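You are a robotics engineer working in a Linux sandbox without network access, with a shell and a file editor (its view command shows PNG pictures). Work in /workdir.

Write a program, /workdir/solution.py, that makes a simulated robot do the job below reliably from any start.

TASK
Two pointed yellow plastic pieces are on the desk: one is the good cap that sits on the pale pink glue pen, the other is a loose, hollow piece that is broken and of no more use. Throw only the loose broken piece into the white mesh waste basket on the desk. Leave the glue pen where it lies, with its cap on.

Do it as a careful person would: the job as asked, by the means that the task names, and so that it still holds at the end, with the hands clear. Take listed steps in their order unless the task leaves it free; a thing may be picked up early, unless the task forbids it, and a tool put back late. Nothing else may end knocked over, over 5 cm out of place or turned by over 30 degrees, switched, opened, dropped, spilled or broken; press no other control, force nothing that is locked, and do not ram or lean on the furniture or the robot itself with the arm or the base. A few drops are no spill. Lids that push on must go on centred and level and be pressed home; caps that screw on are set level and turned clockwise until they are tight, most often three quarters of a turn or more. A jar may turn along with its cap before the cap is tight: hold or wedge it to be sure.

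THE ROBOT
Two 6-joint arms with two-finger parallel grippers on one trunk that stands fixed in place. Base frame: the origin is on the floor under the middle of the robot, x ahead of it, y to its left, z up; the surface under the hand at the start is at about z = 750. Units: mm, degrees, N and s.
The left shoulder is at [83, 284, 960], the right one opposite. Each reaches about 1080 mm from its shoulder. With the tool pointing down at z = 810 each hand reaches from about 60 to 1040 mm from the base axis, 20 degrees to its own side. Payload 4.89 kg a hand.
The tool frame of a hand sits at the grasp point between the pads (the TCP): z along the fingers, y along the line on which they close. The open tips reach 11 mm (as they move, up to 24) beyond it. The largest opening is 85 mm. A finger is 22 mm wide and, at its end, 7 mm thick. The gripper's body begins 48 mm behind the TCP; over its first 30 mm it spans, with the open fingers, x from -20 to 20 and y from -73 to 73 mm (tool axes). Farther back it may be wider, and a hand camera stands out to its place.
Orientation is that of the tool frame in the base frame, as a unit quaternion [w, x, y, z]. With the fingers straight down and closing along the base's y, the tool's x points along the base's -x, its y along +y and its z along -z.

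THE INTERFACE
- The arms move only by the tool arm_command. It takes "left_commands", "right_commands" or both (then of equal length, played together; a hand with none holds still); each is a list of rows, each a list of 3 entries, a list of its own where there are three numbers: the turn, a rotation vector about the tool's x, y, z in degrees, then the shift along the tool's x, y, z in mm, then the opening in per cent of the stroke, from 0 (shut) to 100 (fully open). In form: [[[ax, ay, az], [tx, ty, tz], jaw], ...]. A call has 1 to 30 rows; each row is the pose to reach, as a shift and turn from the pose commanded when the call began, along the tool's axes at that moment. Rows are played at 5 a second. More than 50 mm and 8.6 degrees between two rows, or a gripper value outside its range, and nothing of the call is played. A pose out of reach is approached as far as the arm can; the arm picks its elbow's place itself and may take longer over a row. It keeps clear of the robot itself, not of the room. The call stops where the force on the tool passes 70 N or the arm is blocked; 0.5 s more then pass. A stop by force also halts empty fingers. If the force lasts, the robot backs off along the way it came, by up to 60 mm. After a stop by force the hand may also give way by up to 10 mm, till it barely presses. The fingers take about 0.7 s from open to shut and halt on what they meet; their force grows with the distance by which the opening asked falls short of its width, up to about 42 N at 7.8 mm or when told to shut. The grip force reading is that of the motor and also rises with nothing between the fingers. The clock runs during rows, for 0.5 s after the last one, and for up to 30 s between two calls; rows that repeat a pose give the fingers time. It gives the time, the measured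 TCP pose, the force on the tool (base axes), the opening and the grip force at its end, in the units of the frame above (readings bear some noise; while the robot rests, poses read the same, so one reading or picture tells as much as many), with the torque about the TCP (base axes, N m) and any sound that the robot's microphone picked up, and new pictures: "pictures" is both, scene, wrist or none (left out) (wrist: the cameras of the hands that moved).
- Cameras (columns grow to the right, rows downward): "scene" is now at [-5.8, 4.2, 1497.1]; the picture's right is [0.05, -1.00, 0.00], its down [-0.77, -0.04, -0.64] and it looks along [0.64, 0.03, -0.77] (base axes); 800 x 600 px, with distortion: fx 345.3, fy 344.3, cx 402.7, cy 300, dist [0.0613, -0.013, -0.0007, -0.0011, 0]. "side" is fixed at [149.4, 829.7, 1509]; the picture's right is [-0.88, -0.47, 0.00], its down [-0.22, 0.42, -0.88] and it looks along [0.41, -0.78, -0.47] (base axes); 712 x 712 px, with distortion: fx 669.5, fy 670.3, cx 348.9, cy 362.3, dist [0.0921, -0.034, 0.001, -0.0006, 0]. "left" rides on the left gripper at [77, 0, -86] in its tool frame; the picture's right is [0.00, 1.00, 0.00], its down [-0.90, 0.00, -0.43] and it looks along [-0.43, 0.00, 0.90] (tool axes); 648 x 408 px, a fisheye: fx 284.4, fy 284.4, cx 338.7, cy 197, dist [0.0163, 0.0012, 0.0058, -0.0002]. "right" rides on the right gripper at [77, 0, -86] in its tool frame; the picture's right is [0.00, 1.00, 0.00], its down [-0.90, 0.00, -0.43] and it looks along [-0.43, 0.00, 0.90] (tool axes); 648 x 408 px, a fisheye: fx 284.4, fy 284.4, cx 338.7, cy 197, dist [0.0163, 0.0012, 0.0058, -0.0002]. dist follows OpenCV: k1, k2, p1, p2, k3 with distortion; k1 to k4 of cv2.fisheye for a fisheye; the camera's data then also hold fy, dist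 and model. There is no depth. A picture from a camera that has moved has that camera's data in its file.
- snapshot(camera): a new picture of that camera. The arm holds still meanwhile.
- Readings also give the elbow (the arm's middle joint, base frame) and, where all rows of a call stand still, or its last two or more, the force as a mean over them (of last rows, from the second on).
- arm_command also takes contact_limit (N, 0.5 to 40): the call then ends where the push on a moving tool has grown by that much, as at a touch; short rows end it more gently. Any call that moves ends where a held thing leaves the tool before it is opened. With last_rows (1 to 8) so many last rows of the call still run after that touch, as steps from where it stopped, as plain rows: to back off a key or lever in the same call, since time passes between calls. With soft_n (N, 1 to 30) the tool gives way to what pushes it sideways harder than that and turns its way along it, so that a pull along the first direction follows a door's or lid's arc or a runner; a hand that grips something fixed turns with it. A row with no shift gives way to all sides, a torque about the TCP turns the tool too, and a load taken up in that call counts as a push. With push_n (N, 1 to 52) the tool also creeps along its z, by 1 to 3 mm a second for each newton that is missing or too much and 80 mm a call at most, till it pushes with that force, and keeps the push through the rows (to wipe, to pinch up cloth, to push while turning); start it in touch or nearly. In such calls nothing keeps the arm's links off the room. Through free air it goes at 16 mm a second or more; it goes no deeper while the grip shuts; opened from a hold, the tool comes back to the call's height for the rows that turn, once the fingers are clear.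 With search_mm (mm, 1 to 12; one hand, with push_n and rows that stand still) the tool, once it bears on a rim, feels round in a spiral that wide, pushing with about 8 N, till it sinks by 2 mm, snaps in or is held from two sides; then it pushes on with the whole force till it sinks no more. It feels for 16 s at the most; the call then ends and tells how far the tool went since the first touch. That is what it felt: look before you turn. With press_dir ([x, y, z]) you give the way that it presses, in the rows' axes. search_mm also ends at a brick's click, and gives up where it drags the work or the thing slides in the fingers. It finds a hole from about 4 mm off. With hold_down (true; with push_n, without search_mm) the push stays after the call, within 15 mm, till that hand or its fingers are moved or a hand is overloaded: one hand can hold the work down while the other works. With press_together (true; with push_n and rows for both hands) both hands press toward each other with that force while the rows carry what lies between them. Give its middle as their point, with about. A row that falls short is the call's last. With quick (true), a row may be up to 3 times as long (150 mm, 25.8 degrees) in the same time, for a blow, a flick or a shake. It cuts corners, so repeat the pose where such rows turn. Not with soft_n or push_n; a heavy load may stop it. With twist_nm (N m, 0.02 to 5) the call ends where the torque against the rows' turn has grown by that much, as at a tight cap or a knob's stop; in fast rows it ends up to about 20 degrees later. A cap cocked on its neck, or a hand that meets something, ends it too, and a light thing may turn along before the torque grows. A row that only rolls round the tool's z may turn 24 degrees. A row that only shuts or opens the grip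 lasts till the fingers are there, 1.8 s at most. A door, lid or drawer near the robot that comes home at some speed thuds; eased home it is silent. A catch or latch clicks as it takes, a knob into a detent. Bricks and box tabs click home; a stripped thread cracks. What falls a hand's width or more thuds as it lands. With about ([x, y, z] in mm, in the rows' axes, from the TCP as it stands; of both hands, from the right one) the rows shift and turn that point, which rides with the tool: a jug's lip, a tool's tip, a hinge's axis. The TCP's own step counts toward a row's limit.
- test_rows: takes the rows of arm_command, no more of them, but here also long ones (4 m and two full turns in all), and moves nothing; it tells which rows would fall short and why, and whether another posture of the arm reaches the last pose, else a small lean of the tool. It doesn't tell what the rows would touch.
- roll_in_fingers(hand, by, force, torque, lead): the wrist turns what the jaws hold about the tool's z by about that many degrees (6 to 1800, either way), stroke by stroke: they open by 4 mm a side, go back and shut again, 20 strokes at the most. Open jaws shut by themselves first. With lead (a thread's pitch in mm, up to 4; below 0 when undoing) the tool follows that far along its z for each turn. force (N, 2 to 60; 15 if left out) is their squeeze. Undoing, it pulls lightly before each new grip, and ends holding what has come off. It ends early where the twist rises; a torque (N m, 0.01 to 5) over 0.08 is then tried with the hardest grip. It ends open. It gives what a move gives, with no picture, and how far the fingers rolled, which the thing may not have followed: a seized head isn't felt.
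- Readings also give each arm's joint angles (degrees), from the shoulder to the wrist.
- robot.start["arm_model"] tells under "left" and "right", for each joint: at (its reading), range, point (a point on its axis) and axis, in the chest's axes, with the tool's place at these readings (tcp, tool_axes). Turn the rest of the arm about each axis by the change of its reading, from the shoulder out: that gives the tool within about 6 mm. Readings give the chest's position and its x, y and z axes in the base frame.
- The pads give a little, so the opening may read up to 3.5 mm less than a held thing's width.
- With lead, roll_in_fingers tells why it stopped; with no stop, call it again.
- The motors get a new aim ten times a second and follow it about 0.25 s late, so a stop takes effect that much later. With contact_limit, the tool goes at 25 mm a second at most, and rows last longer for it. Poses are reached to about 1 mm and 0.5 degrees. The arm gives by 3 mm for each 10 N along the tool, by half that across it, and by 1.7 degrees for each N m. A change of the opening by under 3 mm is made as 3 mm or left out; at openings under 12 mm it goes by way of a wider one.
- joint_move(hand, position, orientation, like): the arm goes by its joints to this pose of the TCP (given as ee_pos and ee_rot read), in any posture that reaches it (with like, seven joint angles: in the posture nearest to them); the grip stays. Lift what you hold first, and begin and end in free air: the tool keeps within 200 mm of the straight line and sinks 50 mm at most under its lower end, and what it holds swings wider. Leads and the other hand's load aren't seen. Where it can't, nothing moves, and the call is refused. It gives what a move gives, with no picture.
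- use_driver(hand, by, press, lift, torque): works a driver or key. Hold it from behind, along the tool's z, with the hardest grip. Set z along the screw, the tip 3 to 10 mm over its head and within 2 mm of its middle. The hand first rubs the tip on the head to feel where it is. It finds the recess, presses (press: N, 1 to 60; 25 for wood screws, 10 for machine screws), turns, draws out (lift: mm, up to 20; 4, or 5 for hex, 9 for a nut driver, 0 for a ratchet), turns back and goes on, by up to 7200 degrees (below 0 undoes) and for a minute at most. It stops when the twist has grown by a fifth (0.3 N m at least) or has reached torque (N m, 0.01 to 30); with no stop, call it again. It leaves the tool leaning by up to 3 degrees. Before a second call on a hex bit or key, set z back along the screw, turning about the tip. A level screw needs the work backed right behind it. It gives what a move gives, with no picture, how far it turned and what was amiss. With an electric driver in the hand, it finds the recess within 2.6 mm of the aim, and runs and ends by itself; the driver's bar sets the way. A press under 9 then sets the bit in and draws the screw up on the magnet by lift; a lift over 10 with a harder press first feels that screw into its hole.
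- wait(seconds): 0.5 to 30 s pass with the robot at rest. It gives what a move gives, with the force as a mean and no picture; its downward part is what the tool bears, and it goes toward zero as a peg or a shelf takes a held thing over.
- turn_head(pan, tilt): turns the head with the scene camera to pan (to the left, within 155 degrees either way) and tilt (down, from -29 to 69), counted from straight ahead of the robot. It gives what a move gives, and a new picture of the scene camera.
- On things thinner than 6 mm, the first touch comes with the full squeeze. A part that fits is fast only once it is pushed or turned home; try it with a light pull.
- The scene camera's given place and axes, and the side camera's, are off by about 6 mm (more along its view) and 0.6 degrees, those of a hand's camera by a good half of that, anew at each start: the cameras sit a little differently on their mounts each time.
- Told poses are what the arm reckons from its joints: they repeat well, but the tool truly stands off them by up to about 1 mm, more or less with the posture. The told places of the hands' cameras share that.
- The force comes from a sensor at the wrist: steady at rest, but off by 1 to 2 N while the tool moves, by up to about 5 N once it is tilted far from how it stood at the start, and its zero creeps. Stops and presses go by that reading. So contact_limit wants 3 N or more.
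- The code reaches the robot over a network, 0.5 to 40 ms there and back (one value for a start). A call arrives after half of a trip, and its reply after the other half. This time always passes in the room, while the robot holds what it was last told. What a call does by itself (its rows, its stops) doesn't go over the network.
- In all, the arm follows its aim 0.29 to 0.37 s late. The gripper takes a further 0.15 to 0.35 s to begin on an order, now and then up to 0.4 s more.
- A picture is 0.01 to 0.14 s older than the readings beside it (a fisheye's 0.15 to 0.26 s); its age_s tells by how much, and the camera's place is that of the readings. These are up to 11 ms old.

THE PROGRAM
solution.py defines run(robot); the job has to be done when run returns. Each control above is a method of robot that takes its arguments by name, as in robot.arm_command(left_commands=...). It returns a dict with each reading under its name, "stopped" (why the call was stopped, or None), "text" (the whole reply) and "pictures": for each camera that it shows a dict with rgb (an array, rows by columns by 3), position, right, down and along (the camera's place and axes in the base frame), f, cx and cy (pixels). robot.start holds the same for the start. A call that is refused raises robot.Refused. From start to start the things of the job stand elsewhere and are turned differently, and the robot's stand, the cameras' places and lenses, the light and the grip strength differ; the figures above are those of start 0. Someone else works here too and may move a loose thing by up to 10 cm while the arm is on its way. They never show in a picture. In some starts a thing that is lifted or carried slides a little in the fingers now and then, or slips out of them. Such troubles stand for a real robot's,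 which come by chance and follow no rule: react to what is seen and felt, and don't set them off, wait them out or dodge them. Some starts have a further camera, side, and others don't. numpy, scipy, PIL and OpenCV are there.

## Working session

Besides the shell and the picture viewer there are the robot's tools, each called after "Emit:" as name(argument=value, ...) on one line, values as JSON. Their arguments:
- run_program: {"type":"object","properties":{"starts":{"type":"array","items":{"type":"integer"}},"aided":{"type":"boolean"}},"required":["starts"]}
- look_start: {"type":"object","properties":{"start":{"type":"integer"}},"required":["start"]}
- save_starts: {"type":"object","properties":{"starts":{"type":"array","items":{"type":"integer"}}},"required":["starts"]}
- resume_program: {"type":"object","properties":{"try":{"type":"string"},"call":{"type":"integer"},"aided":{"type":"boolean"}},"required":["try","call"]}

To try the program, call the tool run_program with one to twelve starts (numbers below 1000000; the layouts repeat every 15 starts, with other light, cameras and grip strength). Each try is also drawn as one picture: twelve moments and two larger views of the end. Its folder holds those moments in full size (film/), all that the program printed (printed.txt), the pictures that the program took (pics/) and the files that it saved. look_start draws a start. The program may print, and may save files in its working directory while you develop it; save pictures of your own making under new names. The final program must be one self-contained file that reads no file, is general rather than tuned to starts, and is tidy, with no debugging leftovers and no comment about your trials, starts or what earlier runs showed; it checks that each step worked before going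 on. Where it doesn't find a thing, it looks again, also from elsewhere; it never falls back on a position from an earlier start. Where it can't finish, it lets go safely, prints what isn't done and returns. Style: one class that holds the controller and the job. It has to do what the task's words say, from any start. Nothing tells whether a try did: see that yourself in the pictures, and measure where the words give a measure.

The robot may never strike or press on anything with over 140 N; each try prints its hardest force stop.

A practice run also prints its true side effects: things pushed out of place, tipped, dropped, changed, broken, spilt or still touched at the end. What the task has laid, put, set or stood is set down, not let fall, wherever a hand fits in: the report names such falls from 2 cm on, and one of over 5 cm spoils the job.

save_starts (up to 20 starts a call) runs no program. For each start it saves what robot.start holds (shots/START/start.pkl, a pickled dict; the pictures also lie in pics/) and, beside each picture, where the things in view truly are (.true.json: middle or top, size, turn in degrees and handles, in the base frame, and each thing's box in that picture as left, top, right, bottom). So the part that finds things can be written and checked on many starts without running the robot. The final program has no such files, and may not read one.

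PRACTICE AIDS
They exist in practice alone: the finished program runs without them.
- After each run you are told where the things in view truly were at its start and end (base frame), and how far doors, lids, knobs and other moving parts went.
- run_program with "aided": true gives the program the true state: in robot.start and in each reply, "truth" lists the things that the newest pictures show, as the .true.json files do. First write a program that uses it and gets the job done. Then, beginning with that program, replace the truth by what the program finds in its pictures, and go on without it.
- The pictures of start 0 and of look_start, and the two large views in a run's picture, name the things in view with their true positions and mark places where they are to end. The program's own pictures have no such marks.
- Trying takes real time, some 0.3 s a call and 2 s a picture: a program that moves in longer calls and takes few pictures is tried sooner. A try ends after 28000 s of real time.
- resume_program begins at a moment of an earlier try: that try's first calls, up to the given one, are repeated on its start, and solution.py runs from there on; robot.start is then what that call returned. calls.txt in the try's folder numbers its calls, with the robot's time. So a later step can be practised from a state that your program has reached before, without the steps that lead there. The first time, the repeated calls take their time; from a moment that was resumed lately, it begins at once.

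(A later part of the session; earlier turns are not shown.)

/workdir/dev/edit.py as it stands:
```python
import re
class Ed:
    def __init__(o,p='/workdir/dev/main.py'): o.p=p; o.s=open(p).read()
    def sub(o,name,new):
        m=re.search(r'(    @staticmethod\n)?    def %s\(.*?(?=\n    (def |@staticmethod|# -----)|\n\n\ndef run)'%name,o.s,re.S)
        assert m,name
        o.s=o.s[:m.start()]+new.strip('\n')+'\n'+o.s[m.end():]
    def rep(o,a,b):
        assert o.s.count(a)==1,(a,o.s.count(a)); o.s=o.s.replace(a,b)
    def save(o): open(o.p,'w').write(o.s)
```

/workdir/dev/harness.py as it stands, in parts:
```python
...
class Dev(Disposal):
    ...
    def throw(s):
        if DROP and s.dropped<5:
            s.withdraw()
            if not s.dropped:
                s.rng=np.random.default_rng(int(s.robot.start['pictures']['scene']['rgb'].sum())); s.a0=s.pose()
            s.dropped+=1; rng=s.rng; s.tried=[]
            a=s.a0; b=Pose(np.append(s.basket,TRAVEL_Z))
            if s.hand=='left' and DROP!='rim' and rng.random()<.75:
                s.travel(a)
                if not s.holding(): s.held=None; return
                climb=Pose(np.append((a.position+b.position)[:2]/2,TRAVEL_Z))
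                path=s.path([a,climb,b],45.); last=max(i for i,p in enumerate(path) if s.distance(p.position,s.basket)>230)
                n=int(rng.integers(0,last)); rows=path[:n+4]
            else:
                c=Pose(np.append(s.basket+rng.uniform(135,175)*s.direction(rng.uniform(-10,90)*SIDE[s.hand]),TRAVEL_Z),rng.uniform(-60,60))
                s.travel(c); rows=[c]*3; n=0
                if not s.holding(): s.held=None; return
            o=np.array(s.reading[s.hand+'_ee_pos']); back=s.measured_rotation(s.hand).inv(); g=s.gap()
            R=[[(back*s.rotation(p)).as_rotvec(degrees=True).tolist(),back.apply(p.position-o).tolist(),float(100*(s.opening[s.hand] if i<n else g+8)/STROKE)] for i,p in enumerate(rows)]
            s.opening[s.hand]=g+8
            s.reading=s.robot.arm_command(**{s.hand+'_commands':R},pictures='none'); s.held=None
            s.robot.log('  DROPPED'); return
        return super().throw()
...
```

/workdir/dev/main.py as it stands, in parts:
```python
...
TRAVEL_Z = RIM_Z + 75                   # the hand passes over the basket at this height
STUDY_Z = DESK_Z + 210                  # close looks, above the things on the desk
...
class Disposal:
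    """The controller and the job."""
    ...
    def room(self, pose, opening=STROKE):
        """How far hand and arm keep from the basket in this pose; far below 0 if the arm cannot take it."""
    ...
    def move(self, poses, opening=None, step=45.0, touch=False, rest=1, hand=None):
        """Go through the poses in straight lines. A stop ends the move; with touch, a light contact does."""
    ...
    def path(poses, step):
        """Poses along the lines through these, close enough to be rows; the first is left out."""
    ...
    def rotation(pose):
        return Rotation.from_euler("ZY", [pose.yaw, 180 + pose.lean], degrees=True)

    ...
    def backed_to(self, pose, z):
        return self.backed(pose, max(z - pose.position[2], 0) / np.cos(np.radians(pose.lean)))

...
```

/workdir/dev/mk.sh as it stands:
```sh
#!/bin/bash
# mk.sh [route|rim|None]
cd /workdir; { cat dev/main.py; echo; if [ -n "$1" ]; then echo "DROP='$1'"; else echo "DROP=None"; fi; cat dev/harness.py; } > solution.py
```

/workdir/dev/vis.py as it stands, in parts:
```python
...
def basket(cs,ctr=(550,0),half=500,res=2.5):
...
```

```bash
cd /workdir && cp dev/main.py dev/main_v2.py && cat > /tmp/e.py <<'EOF'
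import sys; sys.path.insert(0,'/workdir/dev')
from edit import Ed
e=Ed()
e.rep('''# A hand's pose: yaw turns it about the vertical, lean about the line on which the fingers close.
Pose = namedtuple("Pose", "position yaw lean", defaults=(0.0, 0.0))''',
'''# A hand's pose: yaw turns it about the vertical, lean about the line on which the fingers close,
# roll tips that line out of the level.
Pose = namedtuple("Pose", "position yaw lean roll", defaults=(0.0, 0.0, 0.0))
FINGERS_DOWN = Rotation.from_euler("y", 180, degrees=True)''')
e.rep('ATTEMPTS = 10','ATTEMPTS = 14')
e.sub('pose','''
    def pose(self, hand=None):
        hand = hand or self.hand
        turn = Rotation.from_quat(np.roll(self.reading[f"{hand}_ee_rot"], -1)) * FINGERS_DOWN.inv()
        return Pose(np.array(self.reading[f"{hand}_ee_pos"]), *turn.as_euler("ZYX", degrees=True))
''')
e.rep('''
    def measured_rotation(self, hand):
        return Rotation.from_quat(np.roll(self.reading[f"{hand}_ee_rot"], -1))
''','')
e.rep('''            origin = np.array(self.reading[f"{hand}_ee_pos"])
            back = self.measured_rotation(hand).inv()
''','''            origin = self.pose(hand)
            back = self.rotation(origin).inv()
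''')
e.rep('back.apply(pose.position - origin).tolist()','back.apply(pose.position - origin.position).tolist()')
e.rep('turn = abs(end.yaw - start.yaw) + abs(end.lean - start.lean)','turn = np.abs(np.subtract(end[1:], start[1:])).sum()')
e.rep('return Rotation.from_euler("ZY", [pose.yaw, 180 + pose.lean], degrees=True)','return Rotation.from_euler("ZYX", pose[1:], degrees=True) * FINGERS_DOWN')
e.rep('x, y, z = self.rotation(grasp).inv()','x, y, z = self.rotation(Pose(grasp.tips, grasp.yaw, grasp.lean)).inv()')
e.sub('route','''
    def route(self, goal):
        """A way through the air above the desk's things, and over the basket where that is in the way."""
        start = self.pose()
        climb = Pose(np.append((start.position + goal.position)[:2] / 2, TRAVEL_Z), goal.yaw, goal.lean)
        for route in ([goal], [climb, goal]):
            if self.least_room([start, *route]) > (10 if self.held is None else 40):
                return route
        return [self.above(start), self.above(goal), goal]

    def above(self, pose):
        """The pose at travel height that has the most room on the way: along the fingers, or more upright."""
        backed = self.backed_to(pose, TRAVEL_Z).position
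        upright = np.append(pose.position[:2], backed[2])
        tops = [Pose(upright + share * (backed - upright), pose.yaw, share * pose.lean) for share in (1, 0.5, 0)]
        return max(tops, key=lambda top: self.least_room([pose, top]))

    def least_room(self, poses):
        return min(self.room(pose) for pose in self.path(poses, 25.0))
''')
e.sub('withdraw','''
    def withdraw(self):
        """Back the hand out along its fingers, till it is above the things on the desk."""
        if self.pose().position[2] < STUDY_Z - 5:
            self.move([self.backed_to(self.pose(), STUDY_Z)])

    def rise(self):
        """Bring the hand up to where it passes over the basket."""
        self.withdraw()
        if self.pose().position[2] < TRAVEL_Z - 5:
            self.move([self.above(self.pose())])
''')
e.s=e.s.replace('self.withdraw(TRAVEL_Z)','self.rise()')
e.save()
EOF
python3 /tmp/e.py; sed -i 's/back=s.measured_rotation(s.hand).inv()/back=s.rotation(s.pose()).inv()/' dev/harness.py
grep -n "measured_rotation\|rotation(" dev/main.py; python3 - <<'EOF'
import sys; sys.path.insert(0,'/workdir/dev')
import main as m, main_v2 as o, numpy as np
class R: start={}
for M in (m,o):
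    d=M.Disposal(R); d.hand='left'; d.basket=np.array([426.,-120.])
    p=M.Pose(np.array([654.3,-50.7,960.3]),-141,-30)
    q=np.roll(d.rotation(p).as_quat(),1); d.reading={'left_ee_pos':p.position,'left_ee_rot':q}
    print(q.round(3), d.pose())
    d.held=p
    r=d.route(M.Pose(np.array([426,-120,M.TRAVEL_Z])))
    print(r,[round(d.room(x)) if np.isfinite(d.room(x)) else None for x in d.path([p,*r],25)])
EOF
```

```text
268:            choices = ([Pose(np.append(piece.middle[:2], STUDY_Z) + self.rotation(Pose(None, yaw)).apply([back + x, y, 0]), yaw)
343:        x, y, z = self.rotation(Pose(grasp.tips, grasp.yaw, grasp.lean)).inv().apply(obstacles[:, :3] - grasp.tips).T
365:        hand = pose.position + self.rotation(pose).apply(corners)
410:        return dict(picture, position=picture["position"] + self.rotation(pose).apply(self.mount_error[hand]))
426:                turn = self.rotation(pose).as_matrix().T
647:            back = self.rotation(origin).inv()
648:            rows = [[(back * self.rotation(pose)).as_rotvec(degrees=True).tolist(),
728:    def rotation(pose):
733:        return pose._replace(position=pose.position - self.rotation(pose).apply([0, 0, distance]))
[ 0.086  0.911  0.322 -0.244] Pose(position=array([654.3, -50.7, 960.3]), yaw=np.float64(-141.0), lean=np.float64(-29.999999999999993), roll=np.float64(0.0))
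[Pose(position=array([ 688.10844715,  -23.32245931, 1111.        ]), yaw=np.float64(-141.0), lean=np.float64(-14.999999999999996), roll=0.0), Pose(position=array([ 426., -120., 1111.]), yaw=0.0, lean=0.0, roll=0.0), Pose(position=array([ 426., -120., 1111.]), yaw=0.0, lean=0.0, roll=0.0)] [93, 97, 101, 106, 114, 126, 141, 125, 109, 96, 84, 74, 67, 63, 60, 60, 60, 61, 61, 61, 61, 61, 61, 61, 61, 62, 62, 62, 62]
[ 0.086  0.911  0.322 -0.244] Pose(position=array([654.3, -50.7, 960.3]), yaw=np.float64(-141.0), lean=np.float64(-30.000000000000004))
[Pose(position=array([ 721.91689431,    4.05508138, 1111.        ]), yaw=np.float64(-141.0), lean=np.float64(-30.000000000000004)), Pose(position=array([ 426., -120., 1111.]), yaw=0.0, lean=0.0), Pose(position=array([ 426., -120., 1111.]), yaw=0.0, lean=0.0)] [99, 109, 119, 130, 144, None, None, 163, 146, 131, 116, 101, 89, 79, 70, 63, 59, 59, 59, 60, 60, 60, 60, 60, 61, 61, 61, 61, 62, 62, 62]
```

```bash
cd /workdir && dev/mk.sh rim && python3 -c "import ast;ast.parse(open('solution.py').read())" && cat dev/sum.py
```

```text
import sys,glob,re
for d in sorted(glob.glob(f'runs/{sys.argv[1]}_*'),key=lambda d:int(d.split('start')[1])):
    L=open(d+'/log.txt').read().split('\n'); out=[]; t=0; looks=0
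    for l in L:
        l=l.strip()
        if l.startswith('#'):
            t=l.split()[1]
            if 'left the tool' in l: out.append('SLIP@'+re.search(r'\[(.*?)\]',l).group(1).replace(' ',''))
            elif 'stopped' in l and 'force on the tool chan' not in l: out.append('STOP('+l[-62:]+')')
        elif l.startswith('loose_piece'): looks+=1
        elif l.startswith('search'):
            if looks>1: out.append('looks%d'%looks)
        elif l.startswith('study'):
            out.append('study:None' if '-> None' in l else 'at'+l[l.rfind('(['):].replace(' ','').replace('.0',''))
        elif l.startswith('plan_grasp'): out.append(re.sub(r'.*\] ','',l).replace(' ','').strip(')')+cr)
        elif l.startswith('crowding'): cr='/c%d'%float(l.split()[1])
        elif l.startswith('close_on'): out.append('OK' if 'True' in l else 'CLOSEFAIL')
        elif l.startswith('pick_up'): looks=0; out.append('|')
        elif l.startswith('DROPPED'): out.append('\n      DROP')
    print(d.split('start')[1],t+'s',' '.join(out),'=>',[l for l in L if '([' in l and l.endswith(')') and ('loose' in l or 'lies' in l)][-1].split('(')[-1],open(d+'/printed.txt').read().strip().replace('Done: the loose piece is in the basket, and the glue pen has its cap on.','DONE')[-300:])
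```

Emit:
run_program(starts=[50,55,56,57], aided=true)

```text
start 50: the program ran to its end; ended at 408 s after 182 calls; force stops 0; side effects: none; picture: runs/014_start50/film.png
truly, at the start (base frame, mm): empty tool sheath middle [766.0, 338.0, 754.0], turned -55.0 degrees; waste paper basket middle [428.0, -124.0, 895.0], turned -173.0 degrees; glue pen middle [798.0, 350.0, 757.0], turned -147.0 degrees
truly, at the end (base frame, mm): empty tool sheath middle [499.0, -104.0, 761.0], turned -135.0 degrees; waste paper basket middle [428.0, -124.0, 895.0], turned -173.0 degrees; glue pen middle [798.0, 350.0, 757.0], turned -147.0 degrees; bottle lid middle [952.0, 337.0, 916.0], turned -90.0 degrees; drink bottle middle [952.0, 337.0, 830.0], turned -90.0 degrees; glue pen cap middle [827.0, 306.0, 757.0], turned -147.0 degrees; foam tape roll middle [867.0, 354.0, 771.0], turned -50.0 degrees; tape runner middle [678.0, 378.0, 761.0], turned -93.0 degrees; double-sided tape roll middle [738.0, 228.0, 756.0], turned -90.0 degrees; dotted washi tape strip middle [809.0, 396.0, 750.0], its own corners [[794.0, 406.0, 750.0], [791.0, 391.0, 750.0], [825.0, 386.0, 750.0], [827.0, 401.0, 750.0]], 100% lying open; brayer roller middle [625.0, 205.0, 758.0], turned -90.0 degrees; floral card middle [870.0, 218.0, 751.0], its own corners [[834.0, 271.0, 751.0], [810.0, 198.0, 751.0], [906.0, 166.0, 751.0], [931.0, 238.0, 751.0]], 100% lying open; word label die-cut middle [755.0, 465.0, 750.0], turned -90.0 degrees; style card middle [844.0, 184.0, 750.0], turned -90.0 degrees; lace strip middle [845.0, 173.0, 751.0], its own corners [[803.0, 202.0, 751.0], [797.0, 179.0, 751.0], [886.0, 145.0, 751.0], [893.0, 168.0, 751.0]], 100% lying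 open; cellophane sleeve middle [801.0, 465.0, 750.0], its own corners [[751.0, 523.0, 750.0], [737.0, 424.0, 750.0], [851.0, 408.0, 750.0], [865.0, 507.0, 750.0]], 100% lying open
truly, parts that move: album cover turns from 0 (shut) to 186 (open) degrees: -0 at the start, -0 to -0 on the way, -0 at the end; tape runner roller turns from 0 (shut) to 360 (open) degrees: -0 at the start, -0 to -0 on the way, -0 at the end; tweezer leg turns from 0 (shut) to 3 (open) degrees: -0 at the start, -0 to -0 on the way, -0 at the end; brayer drum turns from 0 (shut) to 360 (open) degrees: -0 at the start, -0.1 to -0 on the way, -0.1 at the end; album ring half turns from 0 (shut) to 100 (open) degrees: 0 at the start, 0 to 0 on the way, 0 at the end
Done: the loose piece is in the basket, and the glue pen has its cap on.

start 55: the program ran to its end; ended at 273 s after 100 calls; force stops 0; side effects: none; picture: runs/014_start55/film.png
truly, at the start (base frame, mm): empty tool sheath middle [816.0, 338.0, 754.0], turned -55.0 degrees; waste paper basket middle [473.0, -147.0, 895.0], turned 4.0 degrees; glue pen middle [848.0, 350.0, 757.0], turned -147.0 degrees
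truly, at the end (base frame, mm): empty tool sheath middle [408.0, -176.0, 761.0], turned -149.0 degrees; waste paper basket middle [473.0, -147.0, 895.0], turned 4.0 degrees; glue pen middle [848.0, 350.0, 757.0], turned -147.0 degrees; bottle lid middle [1002.0, 337.0, 916.0], turned -90.0 degrees; tape runner middle [728.0, 378.0, 761.0], turned -93.0 degrees; double-sided tape roll middle [788.0, 228.0, 756.0], turned -90.0 degrees; brayer roller middle [675.0, 205.0, 758.0], turned -90.0 degrees; glue pen cap middle [877.0, 306.0, 757.0], turned -147.0 degrees; foam tape roll middle [917.0, 354.0, 771.0], turned -50.0 degrees; drink bottle middle [1002.0, 337.0, 830.0], turned -90.0 degrees; dotted washi tape strip middle [859.0, 396.0, 750.0], its own corners [[844.0, 406.0, 750.0], [841.0, 391.0, 750.0], [875.0, 386.0, 750.0], [877.0, 401.0, 750.0]], 100% lying open; brayer drum middle [675.0, 135.0, 763.0], turned to -0.0 degrees (shut 0.0, open 360.0); word label die-cut middle [805.0, 465.0, 750.0], turned -90.0 degrees; net rosette middle [799.0, 130.0, 754.0], turned -90.0 degrees; washi tape strip middle [774.0, 126.0, 750.0], its own corners [[767.0, 158.0, 750.0], [766.0, 96.0, 750.0], [781.0, 95.0, 750.0], [782.0, 157.0, 750.0]], 100% lying open; style card middle [894.0, 184.0, 750.0], turned -90.0 degrees
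truly, parts that move: brayer drum turns from 0 (shut) to 360 (open) degrees: -0 at the start, -0 to -0 on the way, -0 at the end; album cover turns from 0 (shut) to 186 (open) degrees: -0 at the start, -0 to -0 on the way, -0 at the end; tape runner roller turns from 0 (shut) to 360 (open) degrees: -0 at the start, -0 to -0 on the way, -0 at the end; tweezer leg turns from 0 (shut) to 3 (open) degrees: -0 at the start, -0 to -0 on the way, -0 at the end; album ring half turns from 0 (shut) to 100 (open) degrees: 0 at the start, 0 to 0 on the way, 0 at the end; lamp head turns from -25 (shut) to 50 (open) degrees: -0 at the start, -0 to -0 on the way, -0 at the end
Done: the loose piece is in the basket, and the glue pen has its cap on.

start 56: the program ran to its end; ended at 1210 s after 594 calls; force stops 0; side effects: bin was pushed out of place; picture: runs/014_start56/film.png
truly, at the start (base frame, mm): empty tool sheath middle [766.0, 338.0, 754.0], turned -55.0 degrees; waste paper basket middle [420.0, -4.0, 895.0], turned 102.0 degrees; glue pen middle [798.0, 350.0, 757.0], turned -147.0 degrees
truly, at the end (base frame, mm): empty tool sheath middle [347.0, 38.0, 757.0], turned 57.0 degrees; waste paper basket middle [420.0, -64.0, 895.0], turned 108.0 degrees; glue pen middle [798.0, 350.0, 757.0], turned -147.0 degrees; journal pen middle [612.0, -129.0, 756.0], turned 2.0 degrees; pen cap middle [616.0, -186.0, 756.0], turned 2.0 degrees; tweezer leg middle [676.0, -17.0, 754.0], turned to -0.0 degrees (shut 0.0, open 3.0); tweezers middle [684.0, -22.0, 750.0], turned -47.0 degrees; brayer drum middle [625.0, 135.0, 763.0], turned to -0.0 degrees (shut 0.0, open 360.0); leaf-shaped ink pad lid middle [727.0, -98.0, 763.0],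 turned -117.0 degrees; leaf-shaped ink pad middle [727.0, -98.0, 757.0], turned -117.0 degrees; metal charm middle [728.0, -66.0, 752.0], turned -94.0 degrees
truly, parts that move: tape runner roller turns from 0 (shut) to 360 (open) degrees: -0 at the start, -0 to -0 on the way, -0 at the end; album cover turns from 0 (shut) to 186 (open) degrees: -0 at the start, -0 to -0 on the way, -0 at the end; brayer drum turns from 0 (shut) to 360 (open) degrees: -0 at the start, -0 to -0 on the way, -0 at the end; tweezer leg turns from 0 (shut) to 3 (open) degrees: -0 at the start, -0 to -0 on the way, -0 at the end; lamp head turns from -25 (shut) to 50 (open) degrees: -0 at the start, -0 to -0 on the way, -0 at the end; album ring half turns from 0 (shut) to 100 (open) degrees: 0 at the start, 0 to 0 on the way, 0 at the end
Not done: the loose piece is not known to be in the basket (no attempt to bring it there worked).

start 57: the program ran to its end; ended at 785 s after 342 calls; force stops 0; side effects: none; picture: runs/014_start57/film.png
truly, at the start (base frame, mm): empty tool sheath middle [816.0, 388.0, 754.0], turned -55.0 degrees; waste paper basket middle [485.0, -97.0, 895.0], turned 11.0 degrees; glue pen middle [848.0, 400.0, 757.0], turned -147.0 degrees
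truly, at the end (base frame, mm): empty tool sheath middle [525.0, -148.0, 757.0], turned 87.0 degrees; waste paper basket middle [472.0, -96.0, 895.0], turned 13.0 degrees; glue pen middle [848.0, 400.0, 757.0], turned -147.0 degrees; bottle lid middle [1002.0, 387.0, 916.0], turned -90.0 degrees; tape runner middle [728.0, 428.0, 761.0], turned -93.0 degrees; double-sided tape roll middle [788.0, 278.0, 756.0], turned -90.0 degrees; brayer roller middle [675.0, 255.0, 758.0], turned -90.0 degrees; glue pen cap middle [877.0, 356.0, 757.0], turned -147.0 degrees; foam tape roll middle [917.0, 404.0, 771.0], turned -50.0 degrees; drink bottle middle [1002.0, 387.0, 830.0], turned -90.0 degrees; dotted washi tape strip middle [859.0, 446.0, 750.0], its own corners [[844.0, 456.0, 750.0], [841.0, 441.0, 750.0], [875.0, 436.0, 750.0], [877.0, 451.0, 750.0]], 100% lying open; word label die-cut middle [805.0, 515.0, 750.0], turned -90.0 degrees; brayer drum middle [675.0, 185.0, 763.0], turned to -0.1 degrees (shut 0.0, open 360.0); net rosette middle [799.0, 180.0, 754.0], turned -90.0 degrees; cellophane sleeve middle [851.0, 515.0, 750.0], its own corners [[801.0, 573.0, 750.0], [787.0, 474.0, 750.0], [901.0, 458.0, 750.0], [915.0, 557.0, 750.0]], 100% lying open; washi tape strip middle [774.0, 176.0, 750.0], its own corners [[767.0, 208.0, 750.0], [766.0, 146.0, 750.0], [781.0, 145.0, 750.0], [782.0, 207.0, 750.0]], 100% lying open
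truly, parts that move: brayer drum turns from 0 (shut) to 360 (open) degrees: -0 at the start, -0.1 to -0 on the way, -0.1 at the end; tape runner roller turns from 0 (shut) to 360 (open) degrees: -0 at the start, -0 to -0 on the way, -0 at the end; album cover turns from 0 (shut) to 186 (open) degrees: -0 at the start, -0 to -0 on the way, -0 at the end; tweezer leg turns from 0 (shut) to 3 (open) degrees: -0 at the start, -0 to -0 on the way, -0 at the end; album ring half turns from 0 (shut) to 100 (open) degrees: 0 at the start, 0 to 0 on the way, 0 at the end; lamp head turns from -25 (shut) to 50 (open) degrees: -0 at the start, -0 to -0 on the way, -0 at the end; ink cleaner bottle trigger turns from 0 (shut) to 20 (open) degrees: -0 at the start, -0 to -0 on the way, -0 at the end; lamp switch turns from -10 (shut) to 10 (open) degrees: -10 at the start, -10 to -10 on the way, -10 at the end
Done: the loose piece is in the basket, and the glue pen has its cap on.
```

```bash
cd /workdir && python3 dev/sum.py 014
```

```text
50 407.8s at([766,338,754],-55,0) yaw35lean0open65.9w58.4/c49 OK | 
      DROP at([589,116,757],169,90) yaw-11lean0open20.0w10.0/c0 OK | 
      DROP at([396,342,754],-59,0) yaw-59lean0open30.6w20.6/c0 OK | 
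      DROP at([730,42,754],-65,0) yaw-65lean0open30.5w20.5/c0 OK | 
      DROP at([725,20,757],22,90) yaw22lean0open19.0w9.0/c1 OK | 
      DROP looks2 at([710,-209,754],-31,0) yaw-31lean0open30.5w20.5/c0 OK | => [499.0, -104.0, 761.0], -135.0, 90) DONE
55 272.8s at([816,338,754],-55,0) yaw35lean0open66.0w58.5/c3 CLOSEFAIL | at([797,314,754],-55,0) yaw-55lean0open30.5w20.5/c0 OK | 
      DROP at([890,-185,758],-53,174) yaw-55lean-20open23.9w16.4/c25 OK | 
      DROP looks2 at([581,-247,757],106,90) yaw111lean-30open20.8w10.8/c5 OK | 
      DROP => [408.0, -176.0, 761.0], -149.0, 90) DONE
56 1209.7s at([766,338,754],-55,0) yaw35lean0open65.5w58.0/c4 SLIP@769.1,336.5,824.6 CLOSEFAIL | at([759,332,757],-68,90) yaw-67lean0open19.4w9.4/c0 OK | 
      DROP at([572,283,753],57,178) yaw57lean0open30.0w20.0/c0 OK | 
      DROP at([366,435,754],123,0) yaw-56lean0open30.2w20.2/c0 OK | 
      DROP at([551,105,754],-98,0) yaw-98lean-20open28.9w18.9/c3 OK | 
      DROP looks2 at([514,75,757],-63,90) yaw-161lean-30open68.9w58.9/c2 SLIP@530.9,77.9,775.8 SLIP@531.0,78.6,776.3 SLIP@530.8,78.1,776.0 CLOSEFAIL | looks2 at([498,85,757],-47,90) yaw-145lean-30open65.5w58.0/c2 SLIP@512.8,93.1,774.4 SLIP@513.2,93.7,776.0 CLOSEFAIL | looks2 at([484,91,757],-36,90) yaw-133lean-40open65.5w58.0/c3 SLIP@496.2,103.5,774.8 CLOSEFAIL | looks4 at([466,94,757],-23,90) yaw-121lean-40open65.6w58.1/c1 SLIP@474.0,110.5,774.7 SLIP@474.5,110.7,774.9 SLIP@474.1,110.5,774.5 CLOSEFAIL | looks3 at([448,95,757],-18,90) yaw-113lean-40open65.5w58.0/c3 SLIP@455.4,110.9,773.9 SLIP@456.2,111.5,776.1 SLIP@456.4,111.3,776.6 CLOSEFAIL | looks3 at([433,94,757],-15,90) yaw-108lean-40open70.6w63.1/c3 SLIP@437.9,110.7,777.3 CLOSEFAIL | looks3 at([418,92,757],-5,88) yaw-99lean-40open70.7w63.2/c41 SLIP@422.5,105.7,772.9 SLIP@422.9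,106.3,774.6 SLIP@423.8,106.3,775.9 CLOSEFAIL | looks2 at([406,85,757],8,90) yaw-89lean-40open65.5w58.0/c25 SLIP@405.4,100.7,773.8 SLIP@406.0,101.4,775.0 CLOSEFAIL | looks2 at([392,75,757],11,90) yaw-85lean-40open65.5w58.0/c3 SLIP@390.7,91.9,773.8 SLIP@390.8,92.0,774.7 SLIP@388.3,122.4,809.9 CLOSEFAIL | at([378,66,757],19,90) yaw-78lean-40open65.5w58.0/c27 SLIP@373.9,81.0,773.9 SLIP@373.3,81.7,775.1 CLOSEFAIL | at([364,49,757],36,90) yaw-61lean-40open68.0w58.0/c0 | at([364,49,757],36,90) yaw-62lean-30open65.5w58.0/c7 SLIP@349.1,82.4,807.8 CLOSEFAIL | at([357,45,757],40,90) yaw-56lean-30open65.5w58.0/c7 SLIP@350.9,56.4,773.1 SLIP@341.1,72.3,804.9 CLOSEFAIL | at([347,39,757],56,90) yaw-92lean-40open31.5w26.5/c144 CLOSEFAIL | at([348,38,757],56,90) yaw-40lean-30open65.5w58.0/c4 CLOSEFAIL | => [347.0, 38.0, 757.0], 57.0, 90) Not done: the loose piece is not known to be in the basket (no attempt to bring it there worked).
57 785.1s at([816,388,754],-55,0) yaw35lean0open65.6w58.1/c5 SLIP@818.0,389.4,822.9 CLOSEFAIL | at([811,391,754],-44,0) yaw-43lean0open22.4w14.9/c8 OK | 
      DROP at([586,18,754],11,0) yaw-150lean-10open34.6w24.6/c0 OK | 
      DROP at([573,103,754],69,0) yaw-111lean0open30.6w20.6/c0 OK | 
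      DROP looks2 at([626,-56,754],-56,0) yaw83lean40open39.6w32.1/c11 OK | 
      DROP at([651,157,754],150,0) yaw60lean0open68.4w58.4/c0 OK | 
      DROP looks2 at([636,-83,762],11,88) yaw-136lean-20open31.3w26.3/c138 CLOSEFAIL | study:None | at([629,-77,754],61,0) yaw-79lean40open41.7w34.2/c318 CLOSEFAIL | looks2 at([629,-77,754],61,0) yaw-79lean40open41.8w34.3/c187 CLOSEFAIL | study:None | at([629,-77,754],61,0) yaw-78lean40open41.5w34.0/c178 CLOSEFAIL | looks2 at([629,-77,754],61,0) yaw-79lean40open38.8w31.3/c104 OK | => [525.0, -148.0, 757.0], 87.0, 178) DONE
```

View /workdir/runs/014_start56/film.png

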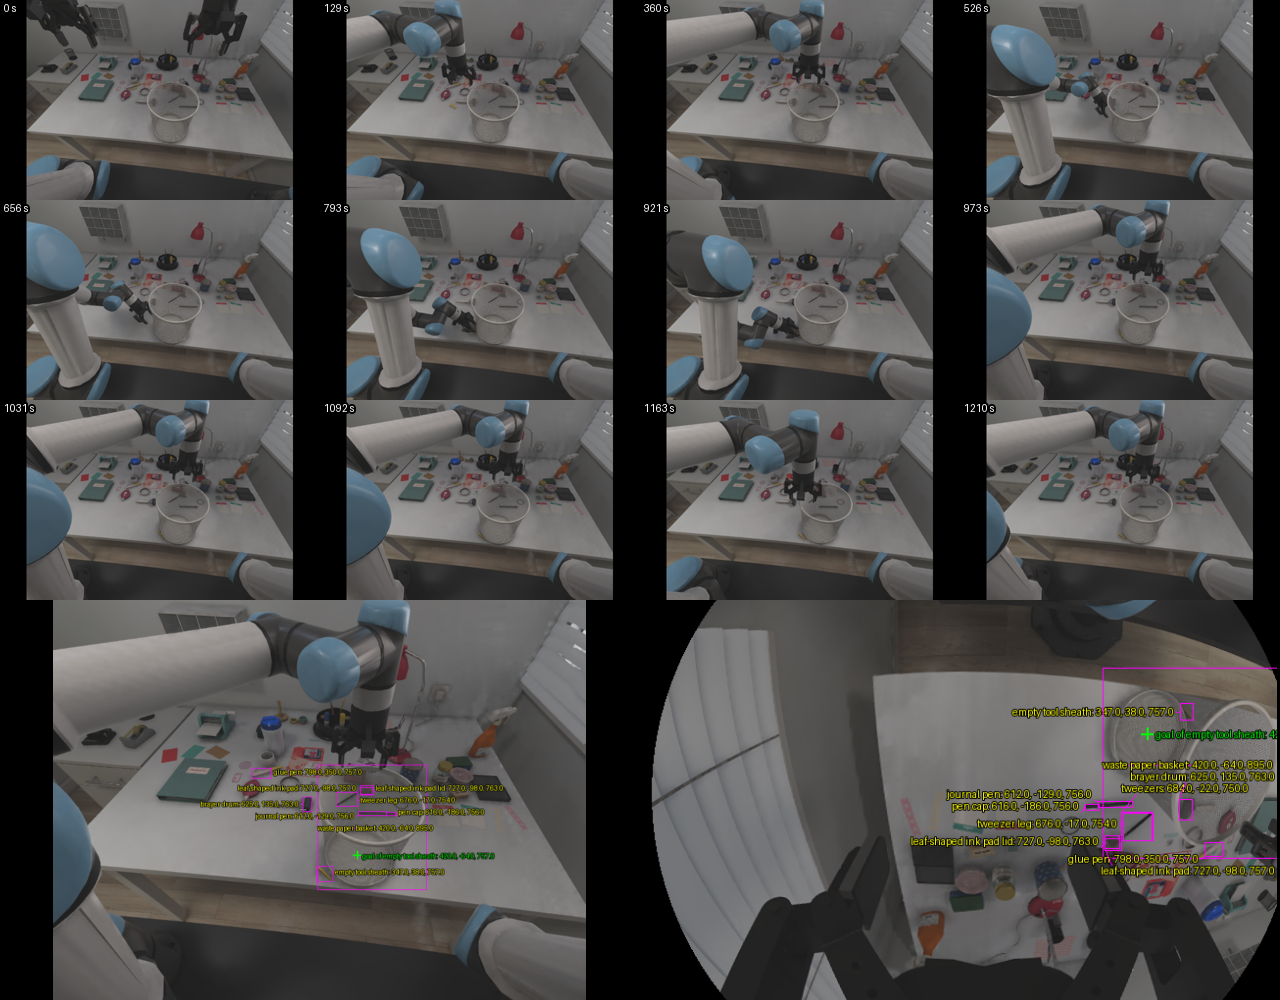

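```bash
cd /workdir && grep -n "DROPPED" runs/014_start56/log.txt; awk '/DROPPED/{n++} n>=4' runs/014_start56/log.txt | cut -c1-190 | head -130; awk '/DROPPED/{n++} n>=4' runs/014_start56/log.txt | grep find_basket | uniq | tr -d '\n' | sed 's/   find_basket ->//g'
```

```text
56:  DROPPED
90:  DROPPED
123:  DROPPED
159:  DROPPED
  DROPPED
    #126 295.8 left [499.1, -3.7, 1110.5] 85.3 0.1   
   find_basket -> [420.  -6.] 
    #129 297.4 left [466.6, 23.6, 1111.4] 85.3 0.1   
   find_basket -> [420.  -8.] 
   lies_in_basket -> False ([514.0, 75.0, 757.0], -63.0, 90)
    #132 299.3 left [532.7, 86.6, 1110.4] 85.3 0.1   
   loose_piece -> None ([514.0, 75.0, 757.0], -63.0, 90)
    #134 301.1 left [658.5, 184.7, 1110.8] 85.3 0.1   
   loose_piece -> Piece([515.   71.8 754. ] ang -67 L 58.4 pink 0.00) ([514.0, 75.0, 757.0], -63.0, 90)
   search -> Piece([515.   71.8 754. ] ang -67 L 58.4 pink 0.00) 
   find_basket -> [422.  -4.] 
    #139 309.3 left [607.5, 146.6, 960.6] 85.3 0.2 T  
    #141 313.1 left [605.3, 223.1, 960.2] 85.3 0.0 T  
    #143 318.7 left [680.9, 129.8, 959.2] 85.3 0.0 T  
   loose_piece -> Piece([515.   73.7 754. ] ang -71 L 60.2 pink 0.00) ([514.0, 75.0, 757.0], -63.0, 90)
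   loose_piece -> Piece([515.8  72.2 754. ] ang -72 L 64.7 pink 0.00) ([514.0, 75.0, 757.0], -63.0, 90)
   loose_piece -> Piece([513.4  73.6 754. ] ang -72 L 58.1 pink 0.00) ([514.0, 75.0, 757.0], -63.0, 90)
   loose_piece -> Piece([518.3  76.2 760.2] ang -71 L 58.9 pink 0.00) ([514.0, 75.0, 757.0], -63.0, 90)
   study -> Piece([518.3  76.2 760.2] ang -71 L 58.9 pink 0.00) ([514.0, 75.0, 757.0], -63.0, 90)
  crowding 2.2 mount [ 2.2  0.9 -5.8]
   plan_grasp -> Grasp([518.3  76.2 756.7] yaw -161 lean -30 open 68.9 w 58.9) 
    #145 326.9 left [629.7, 115.2, 960.1] 85.3 0.0 T  
    #146 334.3 left [550.4, 88.0, 818.9] 69.1 0.1 T  
   loose_piece -> Piece([520.9  74.9 760.2] ang -80 L 59.5 pink 0.00) ([514.0, 75.0, 757.0], -63.0, 90)
    #148 337.6 left [528.6, 77.3, 769.9] 69.1 0.3 T stopped in row 13 (left hand): the force on the tool changed b 
   yellow_share -> 0.67 
    #150 338.6 left [529.8, 78.0, 772.9] 69.1 0.2   
    #151 340.4 left [529.8, 78.0, 773.1] 53.3 0.3   
    #152 342.1 left [530.9, 77.9, 775.8] 44.3 0.9  stopped in row 2 (left hand): the held thing left the tool; th 
    #153 344.4 left [531.0, 78.6, 776.3] 38.9 1.3  stopped in row 4 (left hand): the held thing left the tool; th 
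    #154 345.9 left [530.8, 78.1, 776.0] 33.1 0.1  stopped in row 3 (left hand): the held thing left the tool; th 
    #155 347.5 left [530.8, 78.3, 776.4] 27.4 0.5   
    #156 349.5 left [530.8, 78.3, 776.4] 34.6 0.0   
   close_on -> False 
   pick_up -> False 
    #157 351.3 left [633.1, 111.1, 959.9] 34.6 0.0   
    #158 357.3 left [513.9, 7.0, 1110.9] 85.3 0.0   
    #159 358.7 left [499.5, -4.3, 1110.6] 85.3 0.0   
   find_basket -> [418.  -6.] 
    #162 360.4 left [464.2, 24.1, 1110.7] 85.3 0.1   
   find_basket -> [420.  -6.] 
   lies_in_basket -> False ([498.0, 85.0, 757.0], -47.0, 90)
    #165 362.1 left [492.7, 71.9, 1111.5] 85.3 0.0   
   loose_piece -> None ([498.0, 85.0, 757.0], -47.0, 90)
    #167 364.0 left [657.6, 185.4, 1111.0] 85.3 0.1   
   loose_piece -> Piece([498.1  82.2 754. ] ang -52 L 56.0 pink 0.00) ([498.0, 85.0, 757.0], -47.0, 90)
   search -> Piece([498.1  82.2 754. ] ang -52 L 56.0 pink 0.00) 
   find_basket -> [422.  -2.] 
    #172 372.4 left [579.1, 170.7, 960.2] 85.3 0.0 T  
    #174 376.3 left [563.4, 245.0, 959.8] 85.3 0.0 T  
    #176 382.0 left [653.7, 164.1, 959.9] 85.3 0.1 T  
   loose_piece -> Piece([499.   84.2 754. ] ang -55 L 59.1 pink 0.00) ([498.0, 85.0, 757.0], -47.0, 90)
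   loose_piece -> Piece([500.3  82.8 754. ] ang -56 L 63.3 pink 0.00) ([498.0, 85.0, 757.0], -47.0, 90)
   loose_piece -> Piece([497.6  83.8 754. ] ang -56 L 56.9 pink 0.00) ([498.0, 85.0, 757.0], -47.0, 90)
   loose_piece -> Piece([501.7  87.1 760. ] ang -55 L 57.5 pink 0.00) ([498.0, 85.0, 757.0], -47.0, 90)
   study -> Piece([501.7  87.1 760. ] ang -55 L 57.5 pink 0.00) ([498.0, 85.0, 757.0], -47.0, 90)
  crowding 2.2 mount [ 2.2  0.9 -5.8]
   plan_grasp -> Grasp([501.   88.1 756.5] yaw -145 lean -30 open 65.5 w 58.0) 
    #178 388.7 left [596.9, 154.6, 960.0] 85.3 0.1 T  
    #179 396.0 left [530.5, 109.7, 819.0] 66.2 0.1 T  
   loose_piece -> Piece([504.7  86.5 760. ] ang -65 L 59.5 pink 0.00) ([498.0, 85.0, 757.0], -47.0, 90)
    #181 399.2 left [511.0, 91.5, 770.7] 66.2 0.0 T stopped in row 13 (left hand): the force on the tool changed b 
   yellow_share -> 0.51 
    #183 400.2 left [512.0, 92.8, 772.7] 66.2 0.0   
    #184 402.0 left [512.2, 93.0, 773.6] 52.6 0.0   
    #185 404.5 left [512.8, 93.1, 774.4] 47.2 1.8  stopped in row 4 (left hand): the held thing left the tool; th 
    #186 406.3 left [513.8, 93.2, 776.6] 40.3 9.4   
    #187 408.6 left [513.2, 93.7, 776.0] 35.3 0.8  stopped in row 4 (left hand): the held thing left the tool; th 
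    #188 410.1 left [513.3, 93.5, 776.1] 29.5 0.1   
    #189 412.1 left [513.3, 93.5, 776.1] 36.4 0.0   
   close_on -> False 
   pick_up -> False 
    #190 413.9 left [603.5, 154.1, 960.7] 36.4 0.1   
    #191 419.9 left [513.2, 15.4, 1110.0] 85.3 0.0   
    #192 421.4 left [499.2, -2.4, 1111.9] 85.3 0.1   
   find_basket -> [420.  -6.] 
    #195 422.9 left [467.0, 24.5, 1111.0] 85.3 0.0   
   find_basket -> [420.  -6.] 
   lies_in_basket -> False ([484.0, 91.0, 757.0], -36.0, 90)
    #198 424.7 left [475.2, 82.9, 1111.2] 85.3 0.0   
   loose_piece -> None ([484.0, 91.0, 757.0], -36.0, 90)
    #200 426.6 left [658.0, 184.8, 1111.0] 85.3 0.0   
   loose_piece -> Piece([484.9  86.1 754. ] ang -41 L 52.2 pink 0.00) ([484.0, 91.0, 757.0], -36.0, 90)
   search -> Piece([484.9  86.1 754. ] ang -41 L 52.2 pink 0.00) 
   find_basket -> [422.  -4.] 
    #205 435.6 left [553.9, 184.5, 959.9] 85.3 0.2 T  
    #207 439.4 left [530.3, 255.3, 960.1] 85.3 0.0 T  
    #209 445.0 left [628.7, 187.0, 960.0] 85.3 0.1 T  
   loose_piece -> Piece([485.2  88.8 754. ] ang -43 L 58.4 pink 0.00) ([484.0, 91.0, 757.0], -36.0, 90)
   loose_piece -> Piece([486.3  88.9 754. ] ang -46 L 63.2 pink 0.00) ([484.0, 91.0, 757.0], -36.0, 90)
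   loose_piece -> Piece([483.8  89.3 754. ] ang -44 L 56.2 pink 0.00) ([484.0, 91.0, 757.0], -36.0, 90)
   loose_piece -> Piece([486.9  91.3 758.5] ang -43 L 57.5 pink 0.00) ([484.0, 91.0, 757.0], -36.0, 90)
   study -> Piece([486.9  91.3 758.5] ang -43 L 57.5 pink 0.00) ([484.0, 91.0, 757.0], -36.0, 90)
  crowding 3.2 mount [ 2.1  0.8 -5.6]
   plan_grasp -> Grasp([486.   92.1 756.3] yaw -133 lean -40 open 65.5 w 58.0) 
    #211 449.6 left [603.3, 215.9, 960.1] 85.3 0.0 T  
    #212 458.2 left [518.1, 126.2, 811.8] 65.9 0.1 T  
   loose_piece -> None ([484.0, 91.0, 757.0], -36.0, 90)
   yellow_share -> 0.93 
    #214 461.5 left [494.6, 101.5, 770.5] 66.2 0.3 T stopped in row 14 (left hand): the force on the tool changed b 
   yellow_share -> 0.65 
    #216 462.5 left [495.4, 102.8, 772.8] 65.9 0.1   
    #217 464.3 left [496.2, 102.6, 773.0] 52.6 0.5   
    #218 466.3 left [496.2, 102.9, 773.9] 44.6 3.6   
    #219 467.8 left [496.2, 103.5, 774.8] 38.9 0.1  stopped in row 2 (left hand): the held thing left the tool; th 
    #220 469.8 left [496.5, 103.6, 775.0] 32.4 1.6   
    #221 471.6 left [496.8, 104.0, 776.2] 25.6 2.3   
    #222 474.0 left [497.0, 104.1, 776.5] 33.1 0.1   
   close_on -> False 
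   pick_up -> False 
    #223 476.0 left [601.8, 215.3, 958.5] 33.1 0.1   
    #224 482.2 left [517.1, 32.0, 1110.8] 85.0 0.0   
    #225 483.2 left [499.1, -3.6, 1111.4] 85.0 0.0   
   find_basket -> [420.  -6.] 
    #228 484.7 left [466.9, 24.0, 1110.9] 85.0 0.1   
   find_basket -> [420.  -6.] 
   lies_in_basket -> False ([466.0, 94.0, 757.0], -23.0, 90)
    #231 486.5 left [462.3, 85.6, 1111.4] 85.0 0.1   
   loose_piece -> None ([466.0, 94.0, 757.0], -23.0, 90)
    #233 488.4 left [657.6, 185.6, 1109.7] 85.0 0.0   
   loose_piece -> None ([466.0, 94.0, 757.0], -23.0, 90)
    #235 490.5 left [746.7, -6.3, 1112.5] 85.0 0.2   
   loose_piece -> None ([466.0, 94.0, 757.0], -23.0, 90)
    #237 493.3 left [412.4, 230.2, 1109.5] 85.0 0.0   
   loose_piece -> Piece([467.5  92.2 754. ] ang -24 L 58.2 pink 0.00) ([466.0, 94.0, 757.0], -23.0, 90)
   search -> Piece([467.5  92.2 754. ] ang -24 L 58.2 pink 0.00) 
   find_basket -> [422.  -6.] 
    #242 502.4 left [517.7, 200.5, 959.3] 85.0 0.1 T  
    #244 506.3 left [482.2, 267.3, 959.4] 85.0 0.0 T  
 [420.  -6.]  [420.  -8.]  [422.  -4.]  [418.  -6.]  [420.  -6.]  [422.  -2.]  [420.  -6.]  [422.  -4.]  [420.  -6.]  [422.  -6.]  [416.  -8.]  [418. -10.]  [420.  -8.]  [414. -14.]  [412. -16.]  [416. -14.]  [412. -20.]  [414. -18.]  [410. -26.]  [410. -24.]  [412. -24.]  [412. -34.]  [410. -34.]  [412. -32.]  [412. -42.]  [410. -40.]  [412. -40.]  [414. -50.]  [414. -48.]  [414. -50.]  [414. -52.]  [414. -50.]  [416. -50.]  [416. -54.]  [418. -54.]  [420. -66.]  [422. -64.]  [422. -66.]  [420. -68.] 
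```

```bash
cd /workdir && ls runs/014_start56 && python3 -c "
import cv2,numpy as np
ims=[cv2.imread('runs/014_start56/plan%d.png'%k) for k in (6,8,11)]
cv2.imwrite('/tmp/p.png',np.vstack(ims))"
```

```text
calls.txt
film
film.png
log.txt
pics
plan1.pkl
plan1.png
plan10.pkl
plan10.png
plan11.pkl
plan11.png
plan12.pkl
plan12.png
plan13.pkl
plan13.png
plan14.pkl
plan14.png
plan15.pkl
plan15.png
plan16.pkl
plan16.png
plan17.pkl
plan17.png
plan18.pkl
plan18.png
plan19.pkl
plan19.png
plan2.pkl
plan2.png
plan20.pkl
plan20.png
plan3.pkl
plan3.png
plan4.pkl
plan4.png
plan5.pkl
plan5.png
plan6.pkl
plan6.png
plan7.pkl
plan7.png
plan8.pkl
plan8.png
plan9.pkl
plan9.png
printed.txt
solution.py
truth.pkl
```

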